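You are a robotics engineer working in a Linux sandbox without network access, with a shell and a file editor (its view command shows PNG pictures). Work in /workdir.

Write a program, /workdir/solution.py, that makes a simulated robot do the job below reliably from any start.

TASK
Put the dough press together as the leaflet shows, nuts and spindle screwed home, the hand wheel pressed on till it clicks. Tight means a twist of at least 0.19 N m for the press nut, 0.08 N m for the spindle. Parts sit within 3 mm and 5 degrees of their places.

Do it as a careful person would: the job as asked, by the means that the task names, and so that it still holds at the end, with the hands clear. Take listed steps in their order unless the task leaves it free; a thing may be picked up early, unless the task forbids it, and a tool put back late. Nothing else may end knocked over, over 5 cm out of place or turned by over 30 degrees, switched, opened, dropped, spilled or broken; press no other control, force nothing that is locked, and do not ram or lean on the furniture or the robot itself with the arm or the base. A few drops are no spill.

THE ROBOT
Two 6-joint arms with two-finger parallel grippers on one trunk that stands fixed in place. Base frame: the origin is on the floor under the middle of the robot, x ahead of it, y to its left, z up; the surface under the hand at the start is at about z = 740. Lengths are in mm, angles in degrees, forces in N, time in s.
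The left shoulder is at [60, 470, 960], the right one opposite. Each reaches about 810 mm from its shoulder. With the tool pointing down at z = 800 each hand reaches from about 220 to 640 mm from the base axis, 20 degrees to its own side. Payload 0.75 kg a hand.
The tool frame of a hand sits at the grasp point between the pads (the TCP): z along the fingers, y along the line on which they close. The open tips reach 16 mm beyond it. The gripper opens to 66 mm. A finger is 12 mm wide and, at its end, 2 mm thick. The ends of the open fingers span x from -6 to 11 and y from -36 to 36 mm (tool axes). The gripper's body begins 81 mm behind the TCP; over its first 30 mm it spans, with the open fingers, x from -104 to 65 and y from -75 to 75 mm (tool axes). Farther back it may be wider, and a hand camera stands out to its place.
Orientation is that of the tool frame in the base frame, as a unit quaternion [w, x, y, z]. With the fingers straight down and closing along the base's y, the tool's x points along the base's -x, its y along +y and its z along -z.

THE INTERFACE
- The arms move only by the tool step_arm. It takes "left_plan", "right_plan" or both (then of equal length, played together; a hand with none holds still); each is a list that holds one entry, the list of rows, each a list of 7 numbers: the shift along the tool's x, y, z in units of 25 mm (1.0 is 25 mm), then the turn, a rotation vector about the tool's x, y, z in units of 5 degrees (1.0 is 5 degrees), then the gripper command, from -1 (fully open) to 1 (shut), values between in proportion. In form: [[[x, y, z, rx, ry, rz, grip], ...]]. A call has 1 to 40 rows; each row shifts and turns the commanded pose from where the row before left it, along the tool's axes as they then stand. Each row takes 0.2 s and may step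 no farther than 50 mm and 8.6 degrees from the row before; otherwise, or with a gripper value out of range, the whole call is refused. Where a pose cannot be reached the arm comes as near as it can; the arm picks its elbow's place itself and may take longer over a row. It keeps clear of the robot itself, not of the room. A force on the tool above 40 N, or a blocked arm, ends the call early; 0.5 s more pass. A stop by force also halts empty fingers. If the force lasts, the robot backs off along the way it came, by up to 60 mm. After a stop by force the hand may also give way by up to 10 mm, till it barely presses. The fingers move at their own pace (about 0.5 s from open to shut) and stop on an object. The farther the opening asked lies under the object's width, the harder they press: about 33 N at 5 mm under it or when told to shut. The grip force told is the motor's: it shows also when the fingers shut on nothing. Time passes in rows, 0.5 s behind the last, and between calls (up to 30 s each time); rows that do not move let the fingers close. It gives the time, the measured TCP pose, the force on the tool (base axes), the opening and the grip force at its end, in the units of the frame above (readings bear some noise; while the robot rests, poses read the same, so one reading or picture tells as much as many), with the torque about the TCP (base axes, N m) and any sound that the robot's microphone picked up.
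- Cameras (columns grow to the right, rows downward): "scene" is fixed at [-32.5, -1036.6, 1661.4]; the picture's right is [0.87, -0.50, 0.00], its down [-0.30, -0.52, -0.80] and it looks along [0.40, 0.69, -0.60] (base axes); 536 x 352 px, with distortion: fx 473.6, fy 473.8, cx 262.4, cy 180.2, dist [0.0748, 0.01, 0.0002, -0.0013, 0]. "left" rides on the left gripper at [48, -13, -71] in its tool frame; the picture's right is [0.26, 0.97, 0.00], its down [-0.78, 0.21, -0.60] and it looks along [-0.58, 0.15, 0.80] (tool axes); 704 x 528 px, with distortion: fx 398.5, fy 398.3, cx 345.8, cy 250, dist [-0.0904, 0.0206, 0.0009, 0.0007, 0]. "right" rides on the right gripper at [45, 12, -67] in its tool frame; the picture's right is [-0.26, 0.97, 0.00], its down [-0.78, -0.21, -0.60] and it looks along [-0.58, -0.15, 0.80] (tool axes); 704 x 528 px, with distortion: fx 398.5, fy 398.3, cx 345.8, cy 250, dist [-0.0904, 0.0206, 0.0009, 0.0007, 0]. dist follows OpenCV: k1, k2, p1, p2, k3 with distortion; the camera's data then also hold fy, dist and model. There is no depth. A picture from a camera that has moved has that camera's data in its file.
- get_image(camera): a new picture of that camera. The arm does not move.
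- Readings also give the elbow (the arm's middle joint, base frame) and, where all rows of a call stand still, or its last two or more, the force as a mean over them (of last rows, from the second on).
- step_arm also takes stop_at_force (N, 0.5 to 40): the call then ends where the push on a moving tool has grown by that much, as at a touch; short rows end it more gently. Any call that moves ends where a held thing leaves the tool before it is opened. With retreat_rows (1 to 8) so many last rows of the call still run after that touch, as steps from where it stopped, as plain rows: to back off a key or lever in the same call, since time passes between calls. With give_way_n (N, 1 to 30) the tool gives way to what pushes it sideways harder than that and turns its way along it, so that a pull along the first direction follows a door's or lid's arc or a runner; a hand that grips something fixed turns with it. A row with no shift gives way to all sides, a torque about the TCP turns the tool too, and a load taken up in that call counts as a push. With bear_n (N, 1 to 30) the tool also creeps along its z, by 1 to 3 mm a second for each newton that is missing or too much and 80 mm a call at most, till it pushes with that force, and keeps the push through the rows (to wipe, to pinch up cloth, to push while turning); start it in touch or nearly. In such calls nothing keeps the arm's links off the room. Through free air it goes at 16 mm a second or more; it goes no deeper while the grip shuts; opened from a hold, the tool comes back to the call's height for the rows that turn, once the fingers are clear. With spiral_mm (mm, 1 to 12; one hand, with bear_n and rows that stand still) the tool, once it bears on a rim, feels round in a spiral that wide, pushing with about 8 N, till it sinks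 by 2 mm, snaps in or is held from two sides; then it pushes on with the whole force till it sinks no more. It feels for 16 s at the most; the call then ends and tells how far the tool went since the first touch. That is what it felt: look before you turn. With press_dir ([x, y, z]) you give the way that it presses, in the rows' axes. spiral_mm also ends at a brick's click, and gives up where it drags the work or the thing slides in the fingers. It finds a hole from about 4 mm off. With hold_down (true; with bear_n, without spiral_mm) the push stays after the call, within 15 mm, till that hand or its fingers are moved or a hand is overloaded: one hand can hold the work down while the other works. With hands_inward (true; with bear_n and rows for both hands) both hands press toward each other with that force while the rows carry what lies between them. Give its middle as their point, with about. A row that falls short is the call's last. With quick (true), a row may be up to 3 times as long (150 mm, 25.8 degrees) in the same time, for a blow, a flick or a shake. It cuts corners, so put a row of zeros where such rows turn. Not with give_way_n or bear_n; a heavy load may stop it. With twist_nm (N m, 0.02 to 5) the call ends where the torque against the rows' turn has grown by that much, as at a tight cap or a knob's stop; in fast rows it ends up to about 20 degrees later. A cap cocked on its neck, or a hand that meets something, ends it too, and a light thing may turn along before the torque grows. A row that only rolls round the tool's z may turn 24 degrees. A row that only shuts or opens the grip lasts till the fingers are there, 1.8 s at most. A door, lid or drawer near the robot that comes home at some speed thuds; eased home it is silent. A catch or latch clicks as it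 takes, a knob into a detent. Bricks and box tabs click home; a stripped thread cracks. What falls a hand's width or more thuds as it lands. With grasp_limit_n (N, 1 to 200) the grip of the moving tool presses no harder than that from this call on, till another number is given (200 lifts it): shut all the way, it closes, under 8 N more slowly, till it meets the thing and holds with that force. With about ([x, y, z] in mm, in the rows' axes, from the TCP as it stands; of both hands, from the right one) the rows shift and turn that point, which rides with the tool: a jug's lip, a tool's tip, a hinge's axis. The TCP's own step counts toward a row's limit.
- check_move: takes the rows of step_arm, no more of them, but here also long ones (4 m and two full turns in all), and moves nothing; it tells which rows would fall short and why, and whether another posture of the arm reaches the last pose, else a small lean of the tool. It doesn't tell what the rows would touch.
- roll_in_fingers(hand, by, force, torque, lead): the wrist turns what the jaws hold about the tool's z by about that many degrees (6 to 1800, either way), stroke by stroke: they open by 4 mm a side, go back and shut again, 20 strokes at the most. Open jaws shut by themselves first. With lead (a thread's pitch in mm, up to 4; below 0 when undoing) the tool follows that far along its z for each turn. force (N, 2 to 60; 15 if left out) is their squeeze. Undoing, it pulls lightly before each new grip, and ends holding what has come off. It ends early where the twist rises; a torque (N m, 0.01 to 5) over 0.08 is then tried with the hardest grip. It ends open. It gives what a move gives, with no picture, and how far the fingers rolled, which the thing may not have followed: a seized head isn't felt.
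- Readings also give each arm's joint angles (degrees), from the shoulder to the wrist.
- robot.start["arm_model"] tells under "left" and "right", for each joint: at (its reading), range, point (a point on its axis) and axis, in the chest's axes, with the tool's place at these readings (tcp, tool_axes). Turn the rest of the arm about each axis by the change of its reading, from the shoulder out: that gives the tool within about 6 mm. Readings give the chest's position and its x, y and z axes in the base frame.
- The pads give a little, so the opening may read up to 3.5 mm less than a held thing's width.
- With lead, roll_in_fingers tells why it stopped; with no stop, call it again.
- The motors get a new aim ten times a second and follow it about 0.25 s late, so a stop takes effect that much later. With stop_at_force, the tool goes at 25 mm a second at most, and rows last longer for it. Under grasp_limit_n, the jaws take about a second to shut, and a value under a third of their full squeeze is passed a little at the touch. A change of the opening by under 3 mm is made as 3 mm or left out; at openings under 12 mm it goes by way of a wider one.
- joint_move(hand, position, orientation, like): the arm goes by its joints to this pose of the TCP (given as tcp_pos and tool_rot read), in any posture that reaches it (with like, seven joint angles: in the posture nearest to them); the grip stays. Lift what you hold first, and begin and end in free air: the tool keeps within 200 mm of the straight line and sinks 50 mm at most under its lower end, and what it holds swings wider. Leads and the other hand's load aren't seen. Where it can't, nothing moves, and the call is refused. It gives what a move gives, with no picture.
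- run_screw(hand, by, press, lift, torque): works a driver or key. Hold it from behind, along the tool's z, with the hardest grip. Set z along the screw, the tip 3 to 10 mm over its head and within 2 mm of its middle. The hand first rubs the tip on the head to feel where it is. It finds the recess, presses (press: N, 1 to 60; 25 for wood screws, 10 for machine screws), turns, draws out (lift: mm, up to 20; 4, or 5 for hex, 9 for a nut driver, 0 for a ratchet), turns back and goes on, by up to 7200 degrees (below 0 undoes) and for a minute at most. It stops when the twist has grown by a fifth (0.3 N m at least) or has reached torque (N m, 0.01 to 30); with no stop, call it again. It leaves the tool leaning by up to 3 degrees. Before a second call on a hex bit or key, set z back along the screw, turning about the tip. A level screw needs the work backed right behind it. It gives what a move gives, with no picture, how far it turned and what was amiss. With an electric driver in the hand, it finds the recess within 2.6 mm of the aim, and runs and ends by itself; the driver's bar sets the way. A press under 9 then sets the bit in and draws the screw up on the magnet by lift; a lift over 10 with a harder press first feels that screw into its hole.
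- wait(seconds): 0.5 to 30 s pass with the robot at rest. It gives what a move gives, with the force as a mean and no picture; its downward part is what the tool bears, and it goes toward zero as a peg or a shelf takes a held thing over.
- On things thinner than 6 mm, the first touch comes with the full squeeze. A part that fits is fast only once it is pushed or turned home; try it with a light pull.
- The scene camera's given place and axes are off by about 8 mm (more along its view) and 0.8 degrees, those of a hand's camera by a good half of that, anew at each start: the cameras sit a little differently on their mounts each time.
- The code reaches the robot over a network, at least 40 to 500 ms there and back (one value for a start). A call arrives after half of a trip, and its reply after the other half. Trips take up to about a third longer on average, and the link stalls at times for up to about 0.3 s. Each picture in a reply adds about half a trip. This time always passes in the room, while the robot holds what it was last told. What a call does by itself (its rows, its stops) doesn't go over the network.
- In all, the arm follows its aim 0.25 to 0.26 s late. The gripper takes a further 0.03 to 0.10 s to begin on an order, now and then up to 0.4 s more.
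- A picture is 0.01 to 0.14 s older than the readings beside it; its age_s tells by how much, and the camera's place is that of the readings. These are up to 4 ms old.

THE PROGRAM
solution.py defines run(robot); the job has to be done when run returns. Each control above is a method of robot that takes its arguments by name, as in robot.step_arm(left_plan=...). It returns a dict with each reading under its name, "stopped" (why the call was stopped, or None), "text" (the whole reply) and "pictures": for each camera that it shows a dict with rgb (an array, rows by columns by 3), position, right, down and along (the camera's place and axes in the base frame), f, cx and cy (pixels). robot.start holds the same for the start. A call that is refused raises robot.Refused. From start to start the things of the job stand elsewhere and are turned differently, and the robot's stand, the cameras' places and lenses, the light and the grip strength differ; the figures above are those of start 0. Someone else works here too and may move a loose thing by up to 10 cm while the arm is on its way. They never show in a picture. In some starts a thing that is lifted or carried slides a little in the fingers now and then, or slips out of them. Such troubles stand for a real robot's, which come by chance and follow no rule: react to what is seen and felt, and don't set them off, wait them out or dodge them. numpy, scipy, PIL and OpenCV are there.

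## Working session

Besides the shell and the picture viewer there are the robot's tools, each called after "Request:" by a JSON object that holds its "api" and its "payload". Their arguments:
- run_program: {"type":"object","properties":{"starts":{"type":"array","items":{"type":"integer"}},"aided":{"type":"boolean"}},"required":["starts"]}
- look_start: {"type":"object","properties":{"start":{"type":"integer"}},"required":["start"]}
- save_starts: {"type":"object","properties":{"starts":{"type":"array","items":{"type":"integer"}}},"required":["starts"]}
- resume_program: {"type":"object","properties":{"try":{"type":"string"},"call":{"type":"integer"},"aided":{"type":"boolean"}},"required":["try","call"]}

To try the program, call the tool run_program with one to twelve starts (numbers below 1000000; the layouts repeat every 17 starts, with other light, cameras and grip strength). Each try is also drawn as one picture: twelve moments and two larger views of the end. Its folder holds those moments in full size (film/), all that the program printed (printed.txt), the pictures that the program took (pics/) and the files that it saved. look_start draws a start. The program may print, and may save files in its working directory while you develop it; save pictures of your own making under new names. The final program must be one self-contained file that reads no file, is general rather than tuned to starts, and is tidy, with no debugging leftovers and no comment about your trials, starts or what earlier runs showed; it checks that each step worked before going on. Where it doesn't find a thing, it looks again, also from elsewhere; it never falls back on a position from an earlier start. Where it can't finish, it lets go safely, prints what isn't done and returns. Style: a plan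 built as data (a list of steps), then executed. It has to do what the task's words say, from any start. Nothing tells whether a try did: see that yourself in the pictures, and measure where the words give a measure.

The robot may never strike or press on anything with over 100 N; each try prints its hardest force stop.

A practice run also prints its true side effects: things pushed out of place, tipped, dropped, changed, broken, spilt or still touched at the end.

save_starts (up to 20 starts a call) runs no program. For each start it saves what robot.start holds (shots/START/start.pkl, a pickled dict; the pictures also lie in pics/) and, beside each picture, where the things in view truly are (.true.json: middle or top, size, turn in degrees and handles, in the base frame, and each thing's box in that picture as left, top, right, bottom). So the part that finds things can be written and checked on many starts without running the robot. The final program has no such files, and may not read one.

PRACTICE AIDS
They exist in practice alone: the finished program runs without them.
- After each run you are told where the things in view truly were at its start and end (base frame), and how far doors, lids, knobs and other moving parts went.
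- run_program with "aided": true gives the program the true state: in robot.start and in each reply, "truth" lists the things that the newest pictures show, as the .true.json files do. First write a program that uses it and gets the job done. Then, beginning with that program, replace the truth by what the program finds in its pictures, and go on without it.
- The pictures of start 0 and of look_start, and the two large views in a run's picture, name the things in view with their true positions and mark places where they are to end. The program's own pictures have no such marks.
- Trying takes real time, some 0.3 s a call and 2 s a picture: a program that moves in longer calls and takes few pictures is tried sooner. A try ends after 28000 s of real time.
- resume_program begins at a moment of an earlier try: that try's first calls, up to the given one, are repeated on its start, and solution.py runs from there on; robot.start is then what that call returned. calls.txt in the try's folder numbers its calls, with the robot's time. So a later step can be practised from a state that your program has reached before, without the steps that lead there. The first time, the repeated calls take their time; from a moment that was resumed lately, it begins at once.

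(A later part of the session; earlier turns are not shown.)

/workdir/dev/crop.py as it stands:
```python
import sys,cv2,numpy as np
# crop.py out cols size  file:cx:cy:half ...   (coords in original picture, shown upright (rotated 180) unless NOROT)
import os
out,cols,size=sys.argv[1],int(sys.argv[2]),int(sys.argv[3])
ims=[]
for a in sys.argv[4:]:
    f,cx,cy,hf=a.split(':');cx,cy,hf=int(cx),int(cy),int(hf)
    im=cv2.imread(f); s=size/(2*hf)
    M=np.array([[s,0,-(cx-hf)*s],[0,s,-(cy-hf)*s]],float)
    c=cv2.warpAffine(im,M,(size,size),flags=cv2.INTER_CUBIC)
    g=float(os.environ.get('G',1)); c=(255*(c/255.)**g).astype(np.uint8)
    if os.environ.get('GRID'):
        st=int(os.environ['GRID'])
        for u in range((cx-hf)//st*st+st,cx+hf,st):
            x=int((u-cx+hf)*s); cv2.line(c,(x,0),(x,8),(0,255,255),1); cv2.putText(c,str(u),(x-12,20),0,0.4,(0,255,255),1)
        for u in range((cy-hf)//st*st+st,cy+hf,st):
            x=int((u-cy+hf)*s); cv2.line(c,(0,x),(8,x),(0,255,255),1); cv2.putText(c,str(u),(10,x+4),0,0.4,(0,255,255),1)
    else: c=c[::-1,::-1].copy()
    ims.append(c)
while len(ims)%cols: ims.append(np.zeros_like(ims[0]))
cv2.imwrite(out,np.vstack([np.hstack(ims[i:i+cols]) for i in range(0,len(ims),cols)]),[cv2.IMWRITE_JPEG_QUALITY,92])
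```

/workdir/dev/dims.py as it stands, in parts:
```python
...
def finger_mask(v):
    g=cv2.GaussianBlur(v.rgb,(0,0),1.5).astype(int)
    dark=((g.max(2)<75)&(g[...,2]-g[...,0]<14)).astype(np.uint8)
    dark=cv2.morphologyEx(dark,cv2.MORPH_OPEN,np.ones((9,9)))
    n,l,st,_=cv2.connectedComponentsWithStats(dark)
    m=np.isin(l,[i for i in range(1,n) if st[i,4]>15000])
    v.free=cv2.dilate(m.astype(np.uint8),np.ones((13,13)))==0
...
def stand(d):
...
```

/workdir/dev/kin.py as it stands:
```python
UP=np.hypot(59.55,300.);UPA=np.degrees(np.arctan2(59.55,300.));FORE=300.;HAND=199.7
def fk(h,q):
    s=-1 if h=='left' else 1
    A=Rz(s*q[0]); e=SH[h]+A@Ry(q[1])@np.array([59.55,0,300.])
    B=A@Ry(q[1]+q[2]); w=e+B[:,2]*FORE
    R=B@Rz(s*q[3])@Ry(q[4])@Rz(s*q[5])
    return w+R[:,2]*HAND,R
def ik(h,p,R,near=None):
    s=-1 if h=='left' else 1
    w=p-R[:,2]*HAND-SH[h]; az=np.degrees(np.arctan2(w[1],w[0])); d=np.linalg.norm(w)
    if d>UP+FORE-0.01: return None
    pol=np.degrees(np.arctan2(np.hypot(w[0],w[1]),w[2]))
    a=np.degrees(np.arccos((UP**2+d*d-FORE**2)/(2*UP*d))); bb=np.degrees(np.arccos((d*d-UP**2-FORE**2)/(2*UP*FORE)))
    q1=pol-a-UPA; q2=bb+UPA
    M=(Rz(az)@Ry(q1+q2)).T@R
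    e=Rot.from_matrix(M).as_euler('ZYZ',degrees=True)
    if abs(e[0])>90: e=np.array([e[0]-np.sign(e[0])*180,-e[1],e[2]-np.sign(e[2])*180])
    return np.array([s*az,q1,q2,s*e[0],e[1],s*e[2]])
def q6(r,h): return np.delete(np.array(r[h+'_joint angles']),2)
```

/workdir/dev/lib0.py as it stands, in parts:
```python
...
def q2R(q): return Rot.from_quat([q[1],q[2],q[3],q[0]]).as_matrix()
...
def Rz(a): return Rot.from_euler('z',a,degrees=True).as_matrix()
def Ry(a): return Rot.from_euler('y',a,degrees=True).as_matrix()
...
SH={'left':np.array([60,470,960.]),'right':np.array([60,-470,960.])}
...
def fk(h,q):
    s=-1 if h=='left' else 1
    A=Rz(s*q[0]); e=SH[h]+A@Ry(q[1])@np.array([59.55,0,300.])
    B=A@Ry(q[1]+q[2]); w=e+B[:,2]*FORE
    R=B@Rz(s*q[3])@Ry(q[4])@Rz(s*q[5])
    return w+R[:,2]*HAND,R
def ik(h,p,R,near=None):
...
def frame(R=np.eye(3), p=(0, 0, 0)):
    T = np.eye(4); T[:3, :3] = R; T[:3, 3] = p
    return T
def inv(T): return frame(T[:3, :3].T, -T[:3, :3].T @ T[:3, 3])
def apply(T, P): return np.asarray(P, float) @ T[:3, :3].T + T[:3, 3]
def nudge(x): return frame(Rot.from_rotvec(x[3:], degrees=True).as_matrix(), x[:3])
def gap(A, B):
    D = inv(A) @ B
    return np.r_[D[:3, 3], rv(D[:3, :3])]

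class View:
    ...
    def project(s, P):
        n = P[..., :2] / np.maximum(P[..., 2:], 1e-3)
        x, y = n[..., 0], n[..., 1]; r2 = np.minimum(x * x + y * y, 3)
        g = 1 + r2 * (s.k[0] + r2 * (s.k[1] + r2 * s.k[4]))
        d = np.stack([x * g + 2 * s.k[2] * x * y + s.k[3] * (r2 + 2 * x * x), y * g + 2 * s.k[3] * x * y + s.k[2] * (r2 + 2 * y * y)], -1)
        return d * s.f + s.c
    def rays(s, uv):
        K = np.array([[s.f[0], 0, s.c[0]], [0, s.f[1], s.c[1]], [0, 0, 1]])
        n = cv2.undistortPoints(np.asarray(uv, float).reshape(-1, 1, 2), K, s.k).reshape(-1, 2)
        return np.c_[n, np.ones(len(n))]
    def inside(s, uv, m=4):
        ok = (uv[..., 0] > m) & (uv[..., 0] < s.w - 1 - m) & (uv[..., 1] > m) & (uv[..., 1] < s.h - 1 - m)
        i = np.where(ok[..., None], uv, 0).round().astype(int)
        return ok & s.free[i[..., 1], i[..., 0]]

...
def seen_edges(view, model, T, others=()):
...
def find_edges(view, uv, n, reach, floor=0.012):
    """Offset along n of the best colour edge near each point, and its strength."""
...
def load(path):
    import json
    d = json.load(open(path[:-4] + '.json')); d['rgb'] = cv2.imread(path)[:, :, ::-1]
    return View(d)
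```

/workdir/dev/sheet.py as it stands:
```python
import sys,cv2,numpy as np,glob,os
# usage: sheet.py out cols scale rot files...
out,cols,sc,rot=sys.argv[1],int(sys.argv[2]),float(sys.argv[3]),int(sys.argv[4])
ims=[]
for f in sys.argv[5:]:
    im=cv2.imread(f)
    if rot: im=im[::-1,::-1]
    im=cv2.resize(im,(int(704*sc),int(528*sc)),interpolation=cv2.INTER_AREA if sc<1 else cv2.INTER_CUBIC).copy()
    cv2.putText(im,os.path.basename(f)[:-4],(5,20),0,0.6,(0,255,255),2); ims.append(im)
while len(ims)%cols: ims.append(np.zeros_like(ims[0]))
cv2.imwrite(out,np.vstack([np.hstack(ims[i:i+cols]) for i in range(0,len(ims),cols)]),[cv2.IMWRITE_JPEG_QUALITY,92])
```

View /workdir/dev/v.jpg

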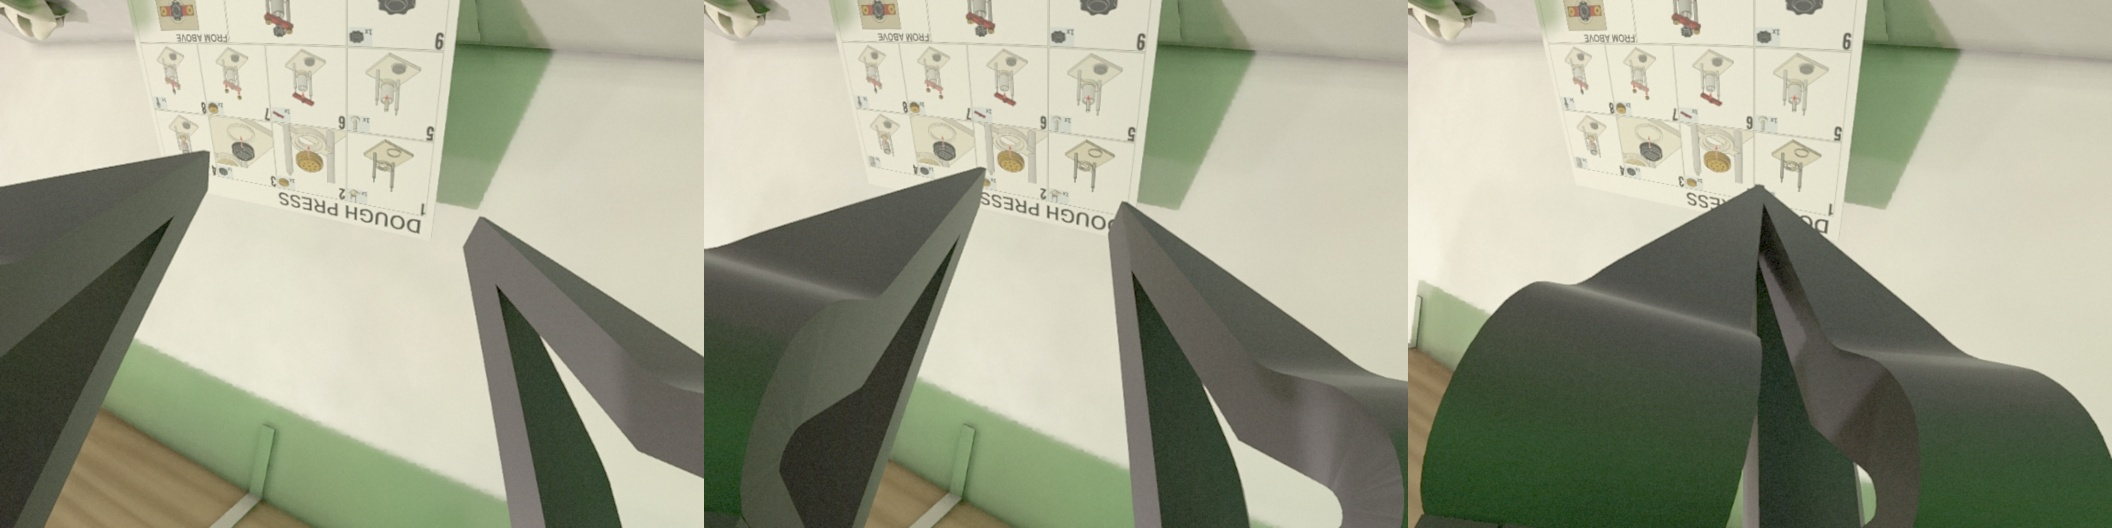

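```bash
cd /workdir/dev; cat >> vis.py <<'E'

def edge_maps(view, width):
    """For eight directions, how near each pixel is to an edge that runs that way."""
    if not hasattr(view, 'far'):
        t = cv2.GaussianBlur(view.tone, (0, 0), 0.8)
        gx, gy = cv2.Sobel(t, cv2.CV_32F, 1, 0) / 8, cv2.Sobel(t, cv2.CV_32F, 0, 1) / 8
        xx, yy, xy = (gx * gx).mean(2), (gy * gy).mean(2), (gx * gy).mean(2)
        ang = 0.5 * np.arctan2(2 * xy, xx - yy); mag = np.sqrt(xx + yy)
        thin = cv2.Canny((mag * np.cos(ang) * 2e4).astype(np.int16), (mag * np.sin(ang) * 2e4).astype(np.int16), 160, 320, L2gradient=True) > 0
        thin &= view.free
        view.far = np.stack([cv2.distanceTransform((~(thin & (abs((ang - k * np.pi / 8 + np.pi / 2) % np.pi - np.pi / 2) < 0.3))).astype(np.uint8), cv2.DIST_L2, 3) for k in range(8)])
        view.near = {}
    if width not in view.near:
        e = np.exp(-0.5 * (np.minimum(view.far, 50) / width) ** 2)
        e -= 0.8 * np.stack([cv2.blur(k, (41, 41)) for k in e])
        view.near[width] = e * view.free
    return view.near[width]
def edge_score(view, uv, n, width):
    e = edge_maps(view, width); k = np.round(np.arctan2(n[..., 1], n[..., 0]) * 8 / np.pi).astype(int) % 8
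    ok = view.inside(uv, 1); i = np.where(ok[..., None], uv, 0).round().astype(int)
    return e[k, i[..., 1], i[..., 0]] * ok
def slide(view, model, T, span, width=3, others=()):
    """The best sideways shift (up to span pixels) of the model in the picture."""
    P, uv, n, ok, _ = seen_edges(view, model, T, others)
    if ok.sum() < 8: return T
    g = np.arange(-span, span + 1, width); g = g - g.mean(); d = np.stack(np.meshgrid(g, g), -1).reshape(-1, 2)
    k = np.flatnonzero(ok)[::max(1, ok.sum() // 200)]
    s = edge_score(view, uv[k] + d[:, None], n[k], width).mean(1) * (1 - 0.15 * (d * d).sum(1) / span ** 2)
    mid = uv[ok].mean(0); a, b = view.rays([mid, mid + d[s.argmax()]]); z = apply(T, P[ok])[:, 2].mean()
    return frame(p=(b - a) * z) @ T
def fit(view, model, T, sigma, reaches=(8, 5, 3, 2, 2), others=(), prior=None):
    """Pose of the model in the camera's frame from its edges; returns pose, share of edges met, their count, information."""
    prior = T if prior is None else prior; W = np.diag(1 / np.asarray(sigma, float)) if np.ndim(sigma) == 1 else sigma
    H = W.T @ W
    for reach in reaches:
        P, uv, n, ok, _ = seen_edges(view, model, T, others)
        if ok.sum() < 8: return T, 0., 0, H
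        P, uv, n = P[ok], uv[ok], n[ok]
        off, st = find_edges(view, uv, n, reach); aim = uv + off[:, None] * n; w0 = st / (st + 0.06)
        J = np.stack([((view.project(apply(T @ nudge(e * 0.01), P)) - uv) * n).sum(1) / 0.01 for e in np.eye(6)], 1)
        for c in (1, 0.7, 0.5, 0.5):
            r = ((aim - view.project(apply(T, P))) * n).sum(1); c = c * (0.45 * reach + 0.2)
            w = w0 / (1 + (r / c) ** 2) / (0.6 + 0.35 * reach) ** 2
            H = J.T @ (J * w[:, None]) + W.T @ W
            T = T @ nudge(np.linalg.solve(H, J.T @ (w * r) - W.T @ W @ gap(prior, T)))
    r = ((aim - view.project(apply(T, P))) * n).sum(1)
    return T, float((np.minimum(st / 0.04, 1) * np.exp(-0.5 * (r / 0.7) ** 2)).mean()), len(P), H
E
cat base.py kin.py vis.py > lib0.py
cat > c1.py <<'E'
from dims import *
import sys,glob
d,_=pickle.load(open('g2.pkl','rb')); m=stand(d)
out={}
for s in [7,13,14,10]:
    st,log=pickle.load(open(f'/workdir/runs/007_start{s}/log.pkl','rb'))
    t=[t for t in st['truth'] if t['name']=='press stand'][0]; W=frame(Rz(t['yaw']),(*t['centre'][:2],740))
    lines={int(l.split()[0]):l.split()[1] for l in open(f'/workdir/runs/007_start{s}/log.txt') if l[0].isdigit()}
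    rec=[]; X={}
    for i,(name,k,r) in enumerate(log):
        if name=='step_arm': last=r;tag=lines.get(i+1); prev=r
        elif k['camera']!='scene':
            h=k['camera']; pic=r['pictures'][h]
            e=dict(h=h,tag=tag,pic=pic,read={a:b for a,b in last.items() if a not in('pictures','text','truth')},truth=r['truth'],W=W)
            if tag in('stand','roll','back'):
                v=View(pic);finger_mask(v); best=None
                for T0 in [inv(v.T)@W]+([inv(v.T@X[h])@W] if h in X else []):
                    T=slide(v,m,T0,45,4); T,q,n,H=fit(v,m,T,[30]*3+[6]*3,(14,10,7,5,3,2,2))
                    if best is None or q>best[1]: best=(T,q,n,H)
                T,q,n,H=best
                if q>0.5: X[h]=inv(v.T)@W@inv(T)
                e.update(T=T,q=q,n=n,H=H)
            rec.append(e)
    for h in SH:
        print(s,h,' '.join(f"{e['q']:.2f}" for e in rec if 'q' in e and e['h']==h))
    pickle.dump(rec,open(f'cal{s}.pkl','wb'))
E
time python3 c1.py
```

```text
7 left 0.69 0.69 0.70 0.75 0.71 0.74 0.76 0.78 0.74 0.79 0.71 0.82 0.80 0.81 0.65 0.78 0.73 0.74 0.79 0.74 0.78 0.77 0.78 0.77 0.79 0.79 0.76 0.79 0.78 0.78 0.78 0.78 0.79 0.78 0.78
7 right 0.76 0.75 0.77 0.68 0.76 0.71 0.74 0.78 0.74 0.71 0.72 0.72 0.73 0.74 0.74 0.79 0.78 0.82 0.81 0.79 0.74 0.74 0.76 0.75 0.76 0.71 0.73 0.73 0.76 0.75 0.76 0.75 0.75 0.76 0.75
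13 left 0.00 0.00 0.00 0.00 0.00 0.00 0.00 0.00 0.00 0.00 0.00 0.00 0.00 0.00 0.00 0.00 0.00 0.00 0.00 0.96 0.00 0.16 0.75 0.00 0.00 0.00 0.00 0.00 0.00 0.00 0.00 0.00 0.00 0.00 0.00
13 right 0.37 0.78 0.70 0.71 0.76 0.72 0.74 0.72 0.75 0.68 0.68 0.69 0.72 0.76 0.72 0.73 0.77 0.78 0.79 0.78 0.73 0.72 0.75 0.73 0.74 0.73 0.68 0.72 0.73 0.73 0.72 0.72 0.74 0.73 0.72
14 left 0.59 0.77 0.77 0.68 0.78 0.76 0.69 0.70 0.75 0.77 0.84 0.72 0.82 0.77 0.65 0.70 0.62 0.71 0.75 0.79 0.70 0.69 0.73 0.71 0.71 0.85 0.59 0.85 0.71 0.72 0.69 0.72 0.71 0.72 0.72
14 right 0.68 0.74 0.63 0.67 0.61 0.59 0.65 0.61 0.66 0.67 0.65 0.67 0.67 0.68 0.67 0.70 0.69 0.71 0.72 0.70 0.67 0.68 0.69 0.68 0.66 0.65 0.64 0.65 0.67 0.67 0.67 0.66 0.67 0.65 0.67
10 left 0.37 0.34 0.33 0.30 0.00 0.00 0.00 0.00 0.00 0.35 0.00 0.00 0.00 0.00 0.00 0.99 0.62 0.00 0.75 0.56 0.00 0.00 0.80 0.00 0.00 0.00 0.84 0.00 0.00 0.00 0.00 0.00 0.00 0.00 0.00
10 right 0.74 0.73 0.74 0.75 0.70 0.71 0.75 0.72 0.71 0.70 0.75 0.74 0.81 0.73 0.74 0.72 0.70 0.77 0.75 0.81 0.73 0.73 0.75 0.74 0.73 0.73 0.73 0.73 0.73 0.73 0.73 0.73 0.73 0.72 0.73
real	1m26.446s
user	1m22.378s
sys	0m3.732s
```

```bash
cd /workdir; python3 dev/sheet.py dev/v.jpg 4 0.5 0 runs/007_start13/pics/000_left.png $(ls runs/007_start13/pics/*_left.png | sed -n '2p;8p;30p') $(ls runs/007_start10/pics/*_left.png | sed -n '1p;2p;8p;30p'); python3 dev/sheet.py dev/v2.jpg 6 0.4 0 $(for s in $(seq 0 16); do echo shots/$s/pics/000_left.png; done)
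```

```text
(no output)
```

View /workdir/dev/v.jpg

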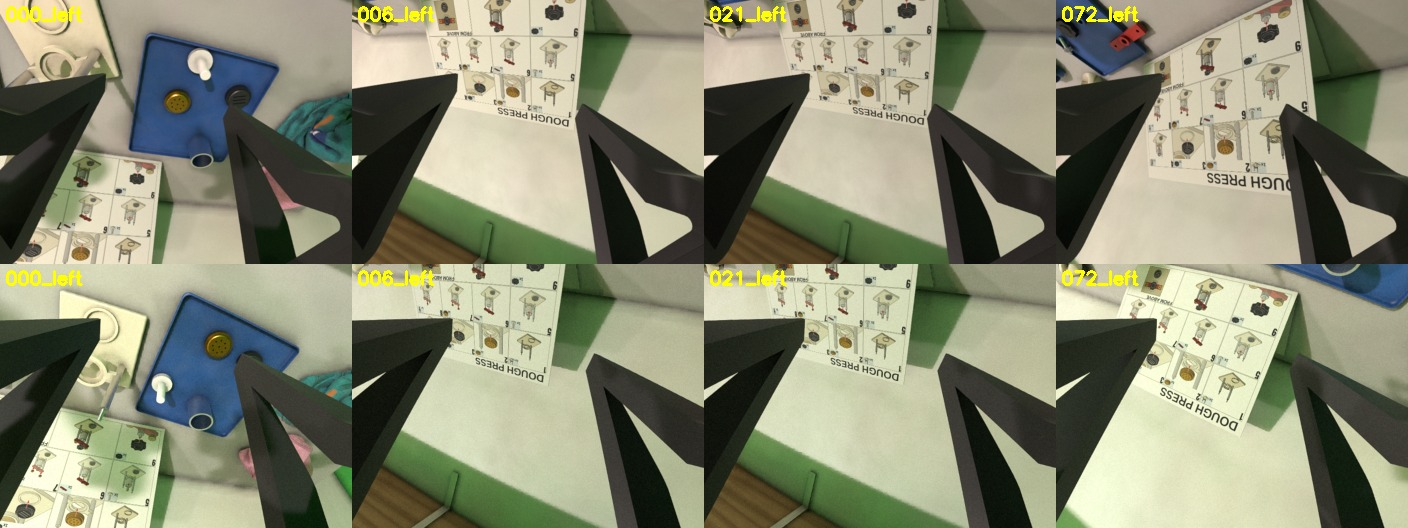

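View /workdir/dev/v2.jpg

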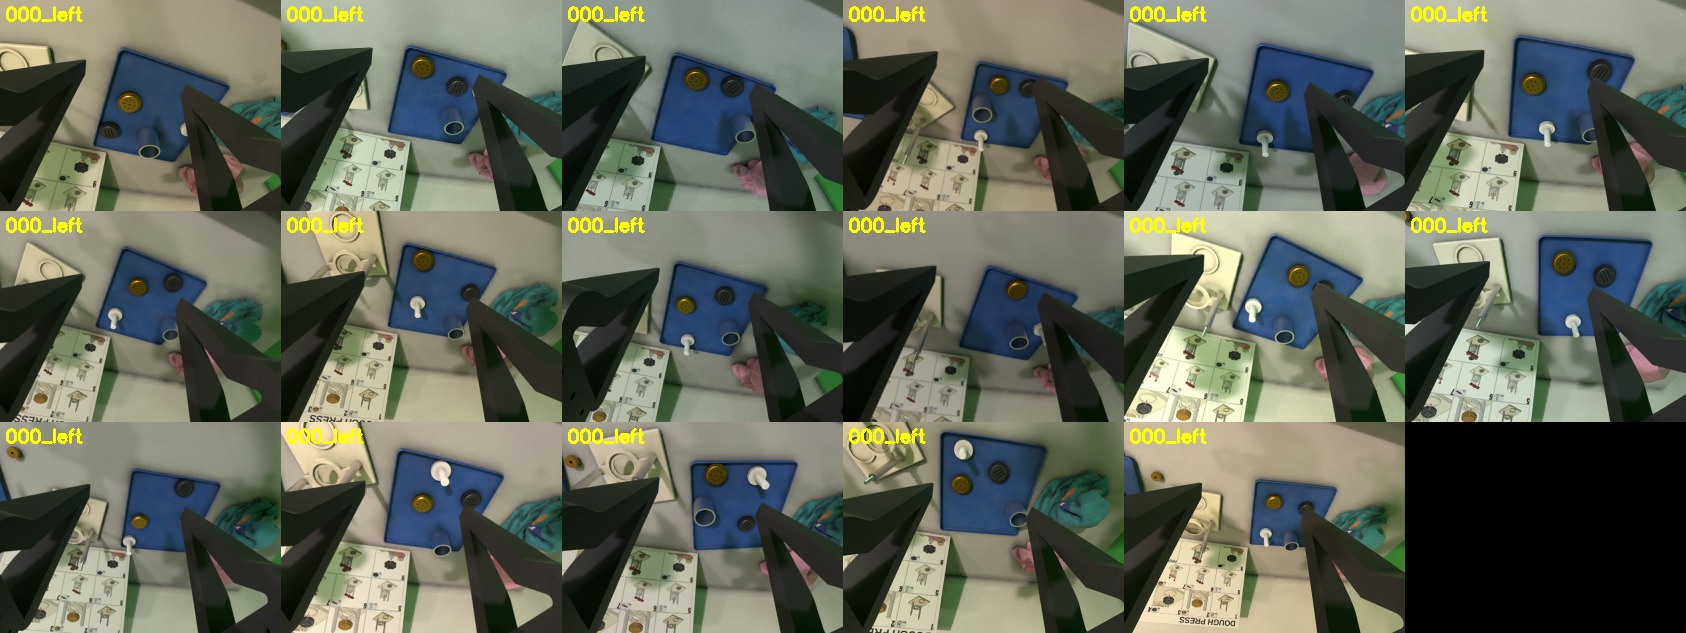

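```bash
cd /workdir; sed -n '1,12p' runs/007_start13/log.txt | cut -c1-260; python3 - <<'E'
import pickle
st,log=pickle.load(open('/workdir/runs/007_start13/log.pkl','rb'))
for i in [2,3,13,14]:
    print(log[i][0], log[i][2]['text'][:900] if i in(2,13) else log[i][2].get('left_joint angles'))
E
```

```text
2  right cmd [ 300. -380. 1000.] err [ 1.3  1.3 -0.6] rot [ 0.   0.1 -0.1] None 2.0 F [8.5, 2.7, 3.7] [-0.19, 0.2, -0.01] gap 66.1 0.1
3  left cmd [ 450.  250. 1000.] err [-6.2 -4.4 -2.8] rot [0.7 3.6 1.4] None 4.9 F [8.7, -5.9, -0.8] [0.1, 0.12, 0.23] gap 66.1 0.2
     ["left hand out of reach, approached as far as the arm can: row 9 (row 9: the arm can't take that pose from this posture; short by 8.0 mm and 3.0 degrees)"]
4 finger left cmd [ 450.  250. 1000.] err [-6.4 -4.3 -2.8] rot [0.8 3.6 1.4] None 6.4 F [8.4, -5.9, -0.9] [0.13, 0.14, 0.22] gap 66.1 0.2
6 finger left cmd [ 450.  250. 1000.] err [-6.5 -4.2 -2.7] rot [0.9 3.6 1.3] None 8.5 F [9.3, -3.7, -1.2] [0.05, 0.05, 0.06] gap 50.2 0.1
8 finger left cmd [ 450.  250. 1000.] err [-6.6 -4.  -2.6] rot [0.9 3.5 1.3] None 10.5 F [5.3, -2.1, -0.7] [-0.01, 0.03, 0.08] gap 33.1 0.0
10 finger left cmd [ 450.  250. 1000.] err [-6.6 -4.  -2.5] rot [0.9 3.4 1.4] None 12.5 F [5.3, -2.8, 0.0] [-0.02, 0.06, 0.06] gap 17.1 0.1
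12 finger left cmd [ 450.  250. 1000.] err [-6.6 -3.9 -2.3] rot [1.  3.4 1.3] None 14.6 F [4.3, -3.0, 0.0] [0.13, 0.1, 0.2] gap 0.0 23.4
14  left cmd [ 450.  250. 1000.] err [-7.  -3.7 -2.9] rot [-18.2 -31.5   1.6] None 16.3 F [3.8, 0.1, -1.9] [-0.14, -0.11, -0.18] gap 66.1 0.0
     ["left hand out of reach, approached as far as the arm can: row 1 (row 1: the arm can't take that pose from this posture; short by 0.0 mm and 8.0 degrees)"]
15 stand left cmd [370.  198.  952.2] err [73.3 47.7 45.7] rot [-43.5  15.8  69.5] None 17.6 F [4.1, -2.9, -0.1] [0.14, 0.12, 0.22] gap 66.1 0.0
     ["left hand out of reach, approached as far as the arm can: row 1 (row 1: the arm can't take that pose from this posture; short by 8.0 mm and 6.0 degrees)"]
step_arm t: 4.9
left_tcp_pos: [443.8, 245.6, 997.2]
left_tool_rot: [0.457, 0.208, 0.856, -0.123]
left_contact_force: [8.7, -5.9, -0.8]
left_wrist_torque: [0.1, 0.12, 0.23]
left_finger_gap: 66.1
left_gripper_force: 0.2
left_joint angles: [31.3, -6.9, 0.0, 128.6, -47.2, 2.9, 50.0]
left_elbow: [80.0, 457.9, 1265.2]
left hand out of reach, approached as far as the arm can: row 9 (row 9: the arm can't take that pose from this posture; short by 8.0 mm and 3.0 degrees)
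right_tcp_pos: [300.6, -378.8, 999.0]
right_tool_rot: [-0.002, 0.001, 1.0, 0.0]
right_contact_force: [7.2, 2.9, 1.7]
right_wrist_torque: [-0.15, 0.22, 0.0]
right_finger_gap: 66.1
right_gripper_force: 0.0
right_joint angles: [20.7, -17.8, 0.0, 120.3, 0.1, 77.7, 20.6]
right_elbow: [27.1, -482.0, 1264.2]
left joints allow a turn about the tool's z of: [250.0, -140.0]
chest position: [-0.1, 0.0, 959.9]
chest axes: [[1.0, 0.0, 0.0], [0.0, 1.0,
step_arm [31.3, -7.0, 0.0, 128.6, -47.6, 2.9, 50.2]
step_arm t: 16.3
left_tcp_pos: [443.0, 246.3, 997.1]
left_tool_rot: [0.457, 0.21, 0.856, -0.121]
left_contact_force: [3.8, 0.1, -1.9]
left_wrist_torque: [-0.14, -0.11, -0.18]
left_finger_gap: 66.1
left_gripper_force: 0.0
left_joint angles: [31.3, -7.1, 0.0, 128.8, -47.2, 3.0, 49.8]
left_elbow: [79.1, 459.0, 1264.8]
left hand out of reach, approached as far as the arm can: row 1 (row 1: the arm can't take that pose from this posture; short by 0.0 mm and 8.0 degrees)
right_tcp_pos: [299.9, -379.3, 998.5]
right_tool_rot: [-0.002, 0.001, 1.0, 0.001]
right_contact_force: [5.4, 1.4, 1.8]
right_wrist_torque: [-0.09, 0.1, 0.0]
right_finger_gap: 66.1
right_gripper_force: 0.1
right_joint angles: [20.6, -17.9, 0.0, 120.6, 0.2, 77.6, 20.6]
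right_elbow: [27.0, -483.2, 1263.9]
left joints allow a turn about the tool's z of: [240.0, -150.0]
chest position: [-0.1, 0.0, 959.9]
chest axes: [[1.0, 0.0, 0.0], [0.0, 
step_arm [31.3, -7.1, 0.0, 128.8, -50.2, 2.8, 51.4]
```

```bash
cd /workdir/dev; cat > c2.py <<'E'
from dims import *
np.set_printoptions(precision=2)
def feats(h,q):
    s=-1 if h=='left' else 1
    A=Rz(s*q[0]); e=A@Ry(q[1])@np.array([59.55,0,300.]); B=A@Ry(q[1]+q[2]); w=e+B[:,2]*FORE
    B2=B@Rz(s*q[3]); R=B2@Ry(q[4])@Rz(s*q[5]); g=np.array([0,0,-1.])
    ms=[(0.8,e*0.7),(0.85,e+B[:,2]*170),(0.9,w+R[:,2]*70)]
    tq=lambda ax,o,ms: sum(m*9.81*np.cross((p-o)/1000,g)@ax for m,p in ms)
    return np.array([0,tq(A[:,1],0*e,ms),tq(A[:,1],e,ms[1:]),tq(s*B[:,2],w,ms[2:]),tq(B2[:,1],w,ms[2:]),0])
if __name__=='__main__':
  for s in [7,13,14,10]:
    rec=pickle.load(open(f'cal{s}.pkl','rb'))
    for h in SH:
        E=[e for e in rec if e['h']==h and e.get('q',0)>0.55 and e['n']>150]
        if len(E)<20: continue
        for e in E:
            e['tool']=frame(q2R(e['read'][h+'_tool_rot']),e['read'][h+'_tcp_pos']); e['X']=inv(e['tool'])@View(e['pic']).T
            e['qq']=ik(h,e['tool'][:3,3],e['tool'][:3,:3]); e['f']=feats(h,e['qq'])
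        X0=E[0]['X']
        for mode in ['off','off+grav']:
            def res(x,raw=False):
                r=[]
                for e in E:
                    p,R=fk(h,e['qq']+x[:6]+(x[12:18]*e['f'] if 'grav' in mode else 0))
                    C=frame(R,p)@X0@nudge(x[6:12]); W=e['W']@nudge(np.r_[x[18:20],0,0,0,x[20]])
                    g=gap(W@frame(p=(0,30,80)),C@e['T']@frame(p=(0,30,80))); r.append(g if raw else g/[.5,.5,.5,.2,.2,.2])
                if raw: return np.array(r)
                return np.r_[np.concatenate(r),x[:6]/5,x[6:9]/5,x[9:12]/1,x[12:18]/3,x[18:21]/0.3]
            r=least_squares(res,np.zeros(21),loss='soft_l1'); x=r.x; g=res(x,True)
            print(s,h,mode,'off',x[:6],'X',x[6:12],'c',x[13:17],'rms',np.sqrt((g**2).mean(0)))
        if s==7 and h=='left':
            for e,gg in list(zip(E,g))[18:]: print('   ',e['tag'],e['qq'].round(0),gg)
E
python3 c2.py
```

```text
7 left off off [ 0.82  0.23  0.13 -2.2  -0.91 -0.01] X [ 0.35 -3.39 -0.98 -0.63  0.13  0.08] c [ 0.  0. -0. -0.] rms [0.41 0.44 0.51 0.11 0.14 0.1 ]
7 left off+grav off [ 0.84 -0.05  0.99 -2.23 -0.97  0.07] X [ 0.33 -3.38 -0.87 -0.61  0.13  0.08] c [ 0.02 -0.18 -0.32  0.13] rms [0.37 0.48 0.42 0.11 0.14 0.1 ]
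    stand [ 65.  27.  74. -10.  75.  47.] [-0.   -1.15  0.21 -0.33 -0.    0.13]
    stand [ 64.  15.  84.  -8.  58. 121.] [-0.15  0.69  0.42 -0.2  -0.04  0.18]
    roll [52. 21. 80.  2. 81.  1.] [ 0.09 -0.15 -0.2  -0.12 -0.04 -0.09]
    roll [ 52.  22.  80.   2.  80. -29.] [ 0.3   0.21  0.16 -0.11 -0.03 -0.13]
    roll [ 52.  22.  80.   2.  80. -59.] [ 0.36  0.68  0.23  0.02 -0.23 -0.03]
    roll [ 52.  22.  80.   2.  81. -29.] [ 0.38  0.26  0.41 -0.1  -0.16 -0.07]
    roll [52. 22. 80.  2. 80.  0.] [ 0.27  0.05  0.05 -0.15 -0.08 -0.  ]
    roll [52. 22. 80.  2. 80. 30.] [ 0.49 -0.44  0.36 -0.05 -0.04 -0.17]
    roll [52. 22. 80.  2. 81. 61.] [ 0.14 -0.47  0.47 -0.05  0.15  0.05]
    roll [52. 22. 80.  2. 81. 31.] [ 0.12 -0.18  0.15 -0.07  0.04  0.04]
    roll [52. 22. 80.  2. 81.  1.] [ 0.16 -0.03 -0.11 -0.1  -0.01 -0.06]
    back [52. 22. 80.  2. 81.  1.] [ 0.02  0.43 -0.3  -0.06 -0.   -0.07]
    back [52. 23. 80.  2. 81.  1.] [ 0.32  0.25  0.17 -0.1  -0.08 -0.08]
    back [52. 22. 80.  2. 81.  1.] [ 0.05 -0.2  -0.15 -0.11 -0.06 -0.13]
    back [52. 23. 80.  2. 81.  1.] [ 0.37 -0.06 -0.39 -0.1   0.02 -0.19]
    back [52. 22. 80.  2. 80.  1.] [-0.21  0.31 -0.78 -0.1  -0.   -0.01]
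    back [52. 22. 80.  2. 81.  1.] [ 0.36  0.63  0.26 -0.01 -0.07 -0.09]
7 right off off [ 0.02 -0.28  0.3   0.11 -0.58  2.34] X [-1.44  0.24 -9.89  0.21  0.2   0.33] c [ 0. -0.  0. -0.] rms [0.35 0.26 0.42 0.08 0.1  0.14]
7 right off+grav off [ 0.03 -0.49  1.08  0.12 -0.57  2.41] X [-1.38  0.12 -9.56  0.22  0.21  0.34] c [ 0.01 -0.17  0.46  0.01] rms [0.35 0.26 0.35 0.08 0.1  0.14]
13 right off off [-1.28 -0.28 -0.06  3.84 -0.71  3.72] X [ 2.8  -3.18 -5.64 -0.35  0.31  0.27] c [ 0. -0.  0.  0.] rms [0.34 0.23 0.49 0.21 0.09 0.1 ]
13 right off+grav off [-1.13 -1.23  1.12  3.85 -0.84  3.82] X [ 2.82 -3.62 -5.33 -0.36  0.32  0.28] c [ 0.06 -0.13  0.68  0.09] rms [0.43 0.23 0.47 0.23 0.1  0.1 ]
14 left off off [ 0.26 -0.9   0.54 -1.65 -0.04 -2.34] X [-6.96 -3.15  1.88 -0.05  0.25  0.52] c [ 0. -0.  0.  0.] rms [1.85 1.29 3.48 0.65 0.56 0.41]
14 left off+grav off [ 0.25 -0.03 -0.35 -1.93  0.5  -1.56] X [-5.87 -0.24 -2.15 -0.16  0.07  0.3 ] c [ 0.03  0.03 -0.53 -3.08] rms [1.55 1.79 1.85 0.55 0.36 0.34]
14 right off off [-1.38 -0.26  0.21  4.9  -3.71 -1.69] X [-4.28  1.62 12.73  0.14 -0.17 -0.07] c [ 0. -0.  0. -0.] rms [1.93 4.42 4.56 0.77 0.32 0.14]
14 right off+grav off [-1.28 -1.02 -0.18  4.91 -3.88 -1.74] X [-4.33  1.23 12.83  0.15 -0.17 -0.07] c [0.05 0.24 0.03 0.08] rms [1.89 4.29 4.57 0.79 0.33 0.14]
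10 right off off [-0.85 -0.09 -0.01  2.71 -0.3  -2.29] X [ 2.92  1.21  4.02 -0.15 -0.01 -0.22] c [ 0.  0.  0. -0.] rms [0.24 0.28 0.45 0.11 0.1  0.09]
10 right off+grav off [-0.9  -0.65  0.44  2.69 -0.39 -2.24] X [ 2.85  1.    4.14 -0.15  0.   -0.21] c [ 0.03 -0.01  0.14 -0.08] rms [0.3  0.28 0.41 0.11 0.12 0.09]
```

```bash
cd /workdir/dev; sed -i 's/for s in \[7,13,14,10\]:/for s in [14]:/; s/if s==7 and h==.left.:/if True:/; s/list(zip(E,g))\[18:\]: print(.*/list(zip(E,g))[:26]: print("  ",e["tag"][0],e["qq"].round(0).astype(int),gg.round(1),round(e["q"],2),e["n"])/' c2.py; python3 c2.py | grep -v off
```

```text
   s [ 41   3 122   6  -6 -98] [ 0.5 -0.  -7.8 -2.5  1.1  0.4] 0.59 230
   s [  46    9  113   86   -6 -174] [ 1.3  6.9 -0.1  0.2 -0.1 -1. ] 0.77 223
   s [ 46   9 113 -83   6  -5] [ 0.9  2.5  0.3 -0.2  0.1 -0.4] 0.77 226
   s [ 41  -4 135   6 -13 -83] [ 1.5 -1.7 -0.2 -0.3 -0.2  0.6] 0.68 327
   s [ 53   8 113 -76  18   2] [ 0.2  2.4  0.5 -0.1 -0.1 -0.2] 0.78 278
   s [ 55  21  94 -56  25 -21] [-1.6  1.8  1.4 -0.1  0.2 -0.6] 0.76 183
   s [ 63   7  99 -37  47   1] [-6.5  1.1  3.   0.1  1.  -0.3] 0.69 294
   s [ 58  25 137  19 -57 -30] [-0.2 -0.8  1.  -0.2 -0.2  0.3] 0.82 226
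   s [ 77  28 114  66 -46 -15] [ 0.1  0.1 -0.5 -0.1 -0.2 -0.2] 0.75 370
   s [ 76  24 109  75 -41  -5] [-0.3  1.2 -1.1 -0.1 -0.3 -0.3] 0.79 460
   r [ 66  24  92 -63  51  26] [-0.3  0.4 -0.1  0.2  0.2  0.1] 0.7 199
   r [ 66  24  92 -63  52  -4] [ 0.1 -0.3  0.3 -0.1 -0.1 -0. ] 0.69 259
   r [ 66  24  92 -63  52 -35] [-0.1 -0.7 -0.2 -0.1 -0.1  0.1] 0.73 319
   r [ 66  24  92 -63  52  -5] [ 0.1 -0.4  0.2 -0.1 -0.1  0.1] 0.71 258
   r [ 66  24  92 -63  52  25] [-0.1 -0.3 -0.5  0.1  0.1  0.1] 0.71 193
   r [ 66  25  92 -64  52  26] [-1.4 -0.7  0.  -0.   0.4  0.2] 0.71 185
   b [ 66  24  92 -63  51  25] [-0.1 -0.  -0.3  0.1  0.1  0.1] 0.72 195
   b [ 66  26  91 -63  52  25] [ 0.4 -0.1  0.1  0.  -0.   0.1] 0.69 224
   b [ 66  24  92 -63  51  25] [-0.8 -0.3 -0.2  0.1  0.2  0. ] 0.72 180
   b [ 66  26  92 -63  52  25] [ 0.5  0.   0.1  0.  -0.1  0.1] 0.71 233
   b [ 66  26  91 -63  52  25] [ 0.3 -0.3 -0.2  0.1 -0.   0.1] 0.72 215
   b [ 66  24  92 -63  52  25] [-0.1 -0.  -0.2  0.1  0.2 -0. ] 0.72 198
   s [ 28   3 100  18  61 -86] [ 0.5  1.  -1.3  0.   0.1 -0.2] 0.68 636
   s [ 45  52  29   4 101 -57] [ -9.1  19.7 -18.1   4.1   1.6   0.5] 0.74 538
   s [ 40   3  94   6  69 -56] [  6.1 -15.5  19.4  -2.1  -0.7   0. ] 0.63 616
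   s [ 56  40  46 -11  93 -40] [ 0.2 -1.6  0.7  0.2  0.   0.1] 0.67 638
   s [ 45   5 108   8  45 -38] [-0.2  0.4 -0.8  0.1 -0.1 -0.2] 0.61 594
   s [ 42 -13 127  22  39 -26] [ 0.1 -1.8 -2.1 -0.2 -0.1  0.2] 0.59 620
   s [ 44  25  77  13  69 -12] [ 0.3  0.6 -0.   0.2 -0.  -0.1] 0.65 586
   s [ 59   1 111 -15  45  -7] [-0.8 -0.5  0.1 -0.1 -0.1 -0. ] 0.61 613
   s [ 46  39  39  10 103  -3] [ 0.5 -0.7  1.   0.4  0.1  0.2] 0.66 674
   s [49 25 67  6 85 -3] [-0.  -0.1 -0.6  0.   0.2 -0. ] 0.67 637
   s [ 67  17  93 -22  59  28] [ 0.2  0.5  0.1  0.2 -0.3  0.1] 0.65 597
   s [53 15 91  9 54 38] [-0.7  0.7 -0.3 -0.   0.1 -0.1] 0.67 648
   s [54 48 34  4 94 51] [-0.5  0.7 -2.4  0.8  0.4  0.3] 0.67 575
   s [55 16 89  7 55 57] [ 1.1 -1.6  2.6 -0.3 -0.3 -0.2] 0.68 635
   s [ 73   4 117 -34  37  72] [-0.3  0.2  0.4  0.  -0.4  0.1] 0.67 580
   s [64 18 78 -5 66 73] [-0.8 -0.4 -0.5 -0.   0.1 -0. ] 0.7 644
   s [63 11 87 -3 60 75] [-0.8 -0.1 -1.1 -0.1  0.  -0.1] 0.69 645
   s [62 24 61 -1 77 86] [-0.  -0.6 -0.8  0.1 -0.1 -0. ] 0.71 653
   s [ 61  33  53  -3  77 101] [ 0.6 -0.8  0.9  0.2 -0.1  0.1] 0.72 664
   s [ 75   3 110 -29  38 104] [-0.4  0.3  0.  -0.  -0.3 -0. ] 0.7 638
   r [51 29 69  0 82  0] [0.3 0.2 0.3 0.  0.1 0.1] 0.67 634
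   r [51 29 69  0 82 30] [ 0.2  0.1  0.1 -0.1  0.1  0. ] 0.68 575
   r [51 29 69  0 82 60] [0.7 0.5 0.3 0.1 0.1 0.1] 0.69 549
   r [51 29 69  0 82 30] [ 0.4  0.2  0.1 -0.1  0.1  0.1] 0.68 574
   r [51 29 69  0 82  0] [ 0.1  0.2  0.1 -0.   0.1 -0. ] 0.66 634
   r [ 51  29  69   0  82 -30] [-0.2 -0.2  0.   0.1  0.2  0. ] 0.65 560
```

```bash
cd /workdir; L=($(ls runs/007_start7/pics/*_left.png)); R=($(ls runs/007_start7/pics/*_right.png)); G=0.5 GRID=20 python3 dev/crop.py dev/v.jpg 3 520 ${L[1]}:170:200:80 ${L[1]}:500:260:80 ${L[4]}:350:220:80 ${R[1]}:200:260:80 ${R[1]}:510:200:80 ${R[4]}:350:220:80; python3 - <<'E'
import pickle
rec=pickle.load(open('/workdir/dev/cal7.pkl','rb'))
print([(e['h'],e['read'][e['h']+'_finger_gap']) for e in rec if e['tag']=='finger'])
E
```

```text
[('left', 65.9), ('left', 50.0), ('left', 33.0), ('left', 16.9), ('left', 0.0), ('right', 65.9), ('right', 50.0), ('right', 33.0), ('right', 16.0), ('right', 0.0)]
```

View /workdir/dev/v.jpg

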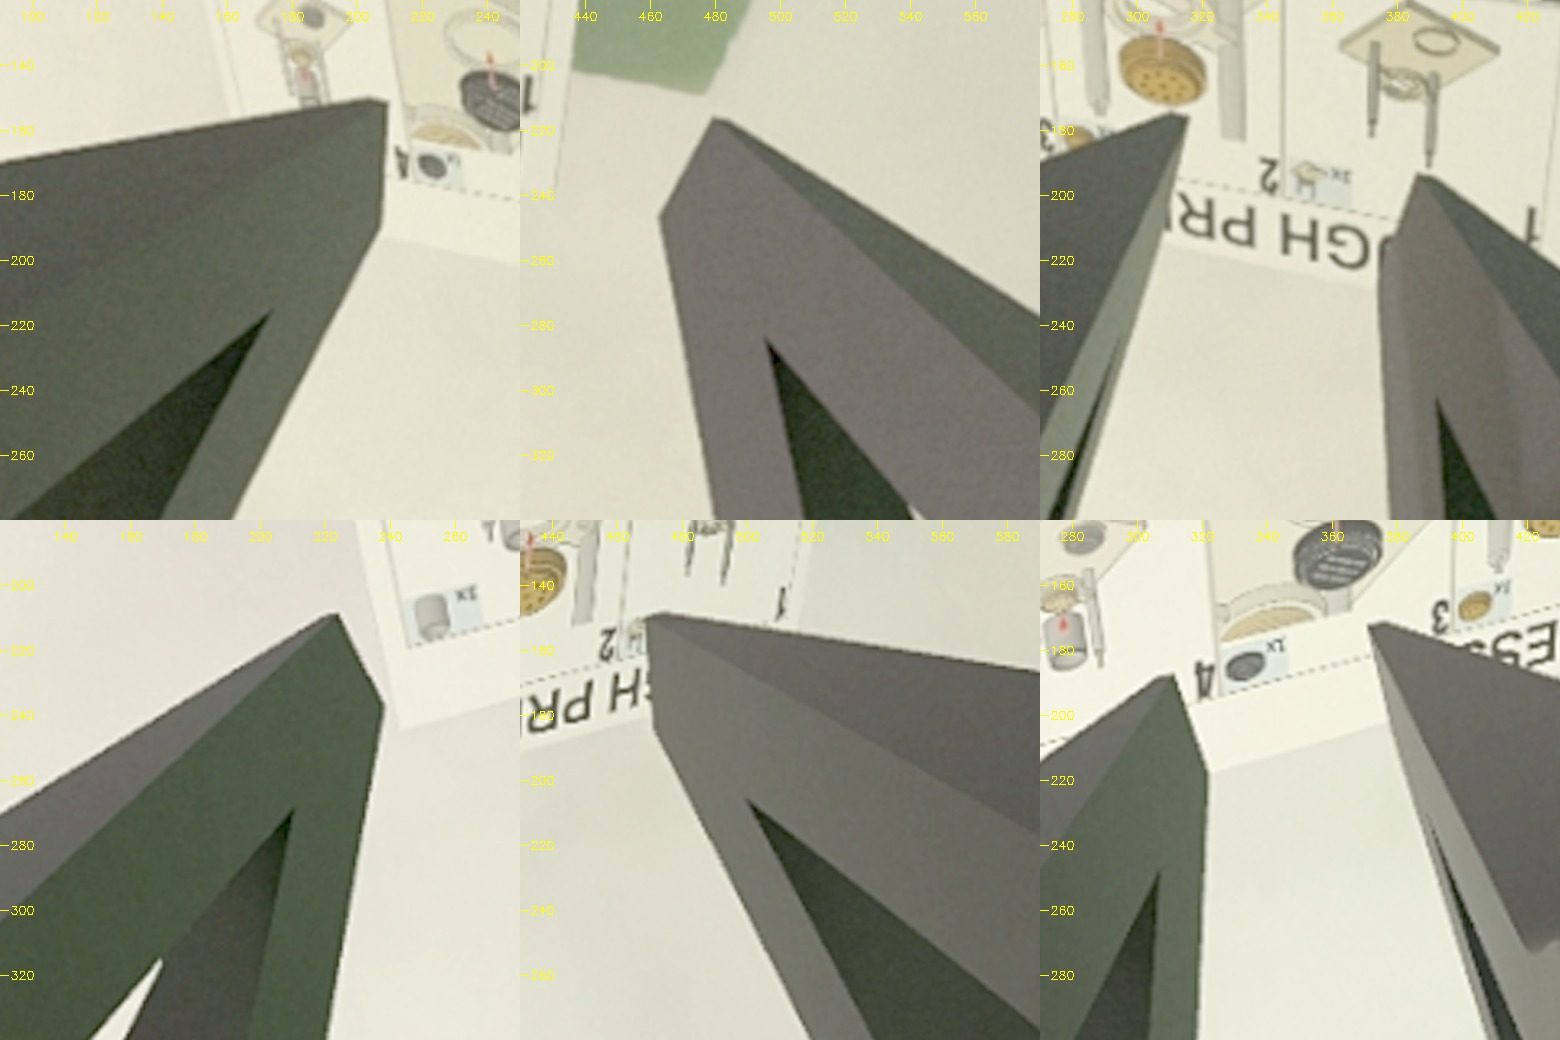

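```bash
cd /workdir/dev; cat > c3.py <<'E'
from dims import *
from c2 import feats
np.set_printoptions(precision=2)
sets=[]
for s,h in [(7,'left'),(7,'right'),(13,'right'),(10,'right'),(14,'right'),(14,'left')]:
    rec=pickle.load(open(f'cal{s}.pkl','rb'))
    E=[e for e in rec if e['h']==h and e.get('q',0)>0.55 and e['n']>150]
    Xs=np.array([gap(np.eye(4),inv(frame(q2R(e['read'][h+'_tool_rot']),e['read'][h+'_tcp_pos']))@View(e['pic']).T) for e in E]); X0=nudge(np.median(Xs,0))
    for e in E:
        e['tool']=View(e['pic']).T@inv(X0); e['qq']=ik(h,e['tool'][:3,3],e['tool'][:3,:3])
    E=[e for e in E if abs(e['qq'][4])>20]
    def res(x,raw=False):
        r=[]
        for e in E:
            p,R=fk(h,e['qq']+x[:6]); C=frame(R,p)@X0@nudge(x[6:12]); W=e['W']@nudge(np.r_[x[12:14],0,0,0,x[14]])
            g=gap(W@frame(p=(0,30,80)),C@e['T']@frame(p=(0,30,80))); r.append(g if raw else g/[.5,.5,.5,.2,.2,.2])
        if raw: return np.array(r)
        return np.r_[np.concatenate(r),x[:6]/5,x[6:9]/5,x[9:12]/1,x[12:15]/0.3]
    x=least_squares(res,np.zeros(15),loss='cauchy').x; g=res(x,True)
    print(s,h,x[:6],x[6:12],'med',np.median(abs(g),0),'max',abs(g).max(0))
    sets.append((s,h,X0@nudge(x[6:12]),[(e['pic'],e['read'][h+'_finger_gap']) for e in rec if e['h']==h and e['tag']=='finger'],x[:6],X0))
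pickle.dump(sets,open('fing.pkl','wb'))
s,h,X,F,_,_=sets[0]; v=View(F[0][0])
for uv,y in [((209.5,151),-33),((207.5,189),-33),((480,216),33),((463,246),33),((162,280),-33),((480,340),33),((173.5,215.5),-33),((495.5,283),33)]:
    d=X[:3,:3]@v.rays([uv])[0]; print(uv,X[:3,3]+d*(y-X[1,3])/d[1])
E
python3 c3.py
```

```text
7 left [ 0.84  0.28  0.07 -2.26 -0.89  0.18] [ 0.27 -3.4  -0.94 -0.59  0.14  0.08] med [0.32 0.17 0.22 0.07 0.07 0.09] max [0.92 0.99 0.91 0.21 0.22 0.14]
7 right [-0.04 -0.21  0.22  0.13 -0.6   2.3 ] [-1.02  0.46 -9.58  0.23  0.19  0.3 ] med [0.15 0.09 0.24 0.04 0.05 0.07] max [0.87 0.39 0.8  0.17 0.19 0.17]
13 right [-1.27 -0.22 -0.2   3.78 -0.72  3.78] [ 3.08 -3.2  -5.57 -0.3   0.38  0.29] med [0.13 0.1  0.23 0.07 0.05 0.04] max [0.83 0.62 0.9  0.87 0.28 0.21]
10 right [-0.68 -0.02 -0.05  2.71 -0.28 -2.4 ] [ 2.27  1.24  3.72 -0.15 -0.1  -0.27] med [0.13 0.14 0.18 0.03 0.06 0.05] max [0.57 0.48 0.72 0.27 0.21 0.23]
14 right [-1.53  0.09 -0.34  4.91 -3.57 -1.72] [-5.    1.37 12.72  0.09 -0.1  -0.05] med [0.11 0.15 0.35 0.05 0.07 0.06] max [ 8.94 18.06 21.05  3.63  1.5   0.49]
14 left [ 0.45 -1.14  1.12 -2.3  -0.14 -2.04] [-6.47 -3.02  2.82 -0.21  0.07  0.26] med [0.21 0.12 0.22 0.06 0.05 0.03] max [2.38 2.82 4.02 0.56 1.6  0.69]
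(209.5, 151) [ 10.75 -33.    10.24]
(207.5, 189) [  0.86 -33.    10.87]
(480, 216) [ 8.16 33.   14.74]
(463, 246) [-1.85 33.   15.05]
(162, 280) [ -1.47 -33.   -18.05]
(480, 340) [ -7.79  33.   -12.23]
(173.5, 215.5) [  8.43 -33.   -12.06]
(495.5, 283) [ 3.58 33.   -5.54]
```

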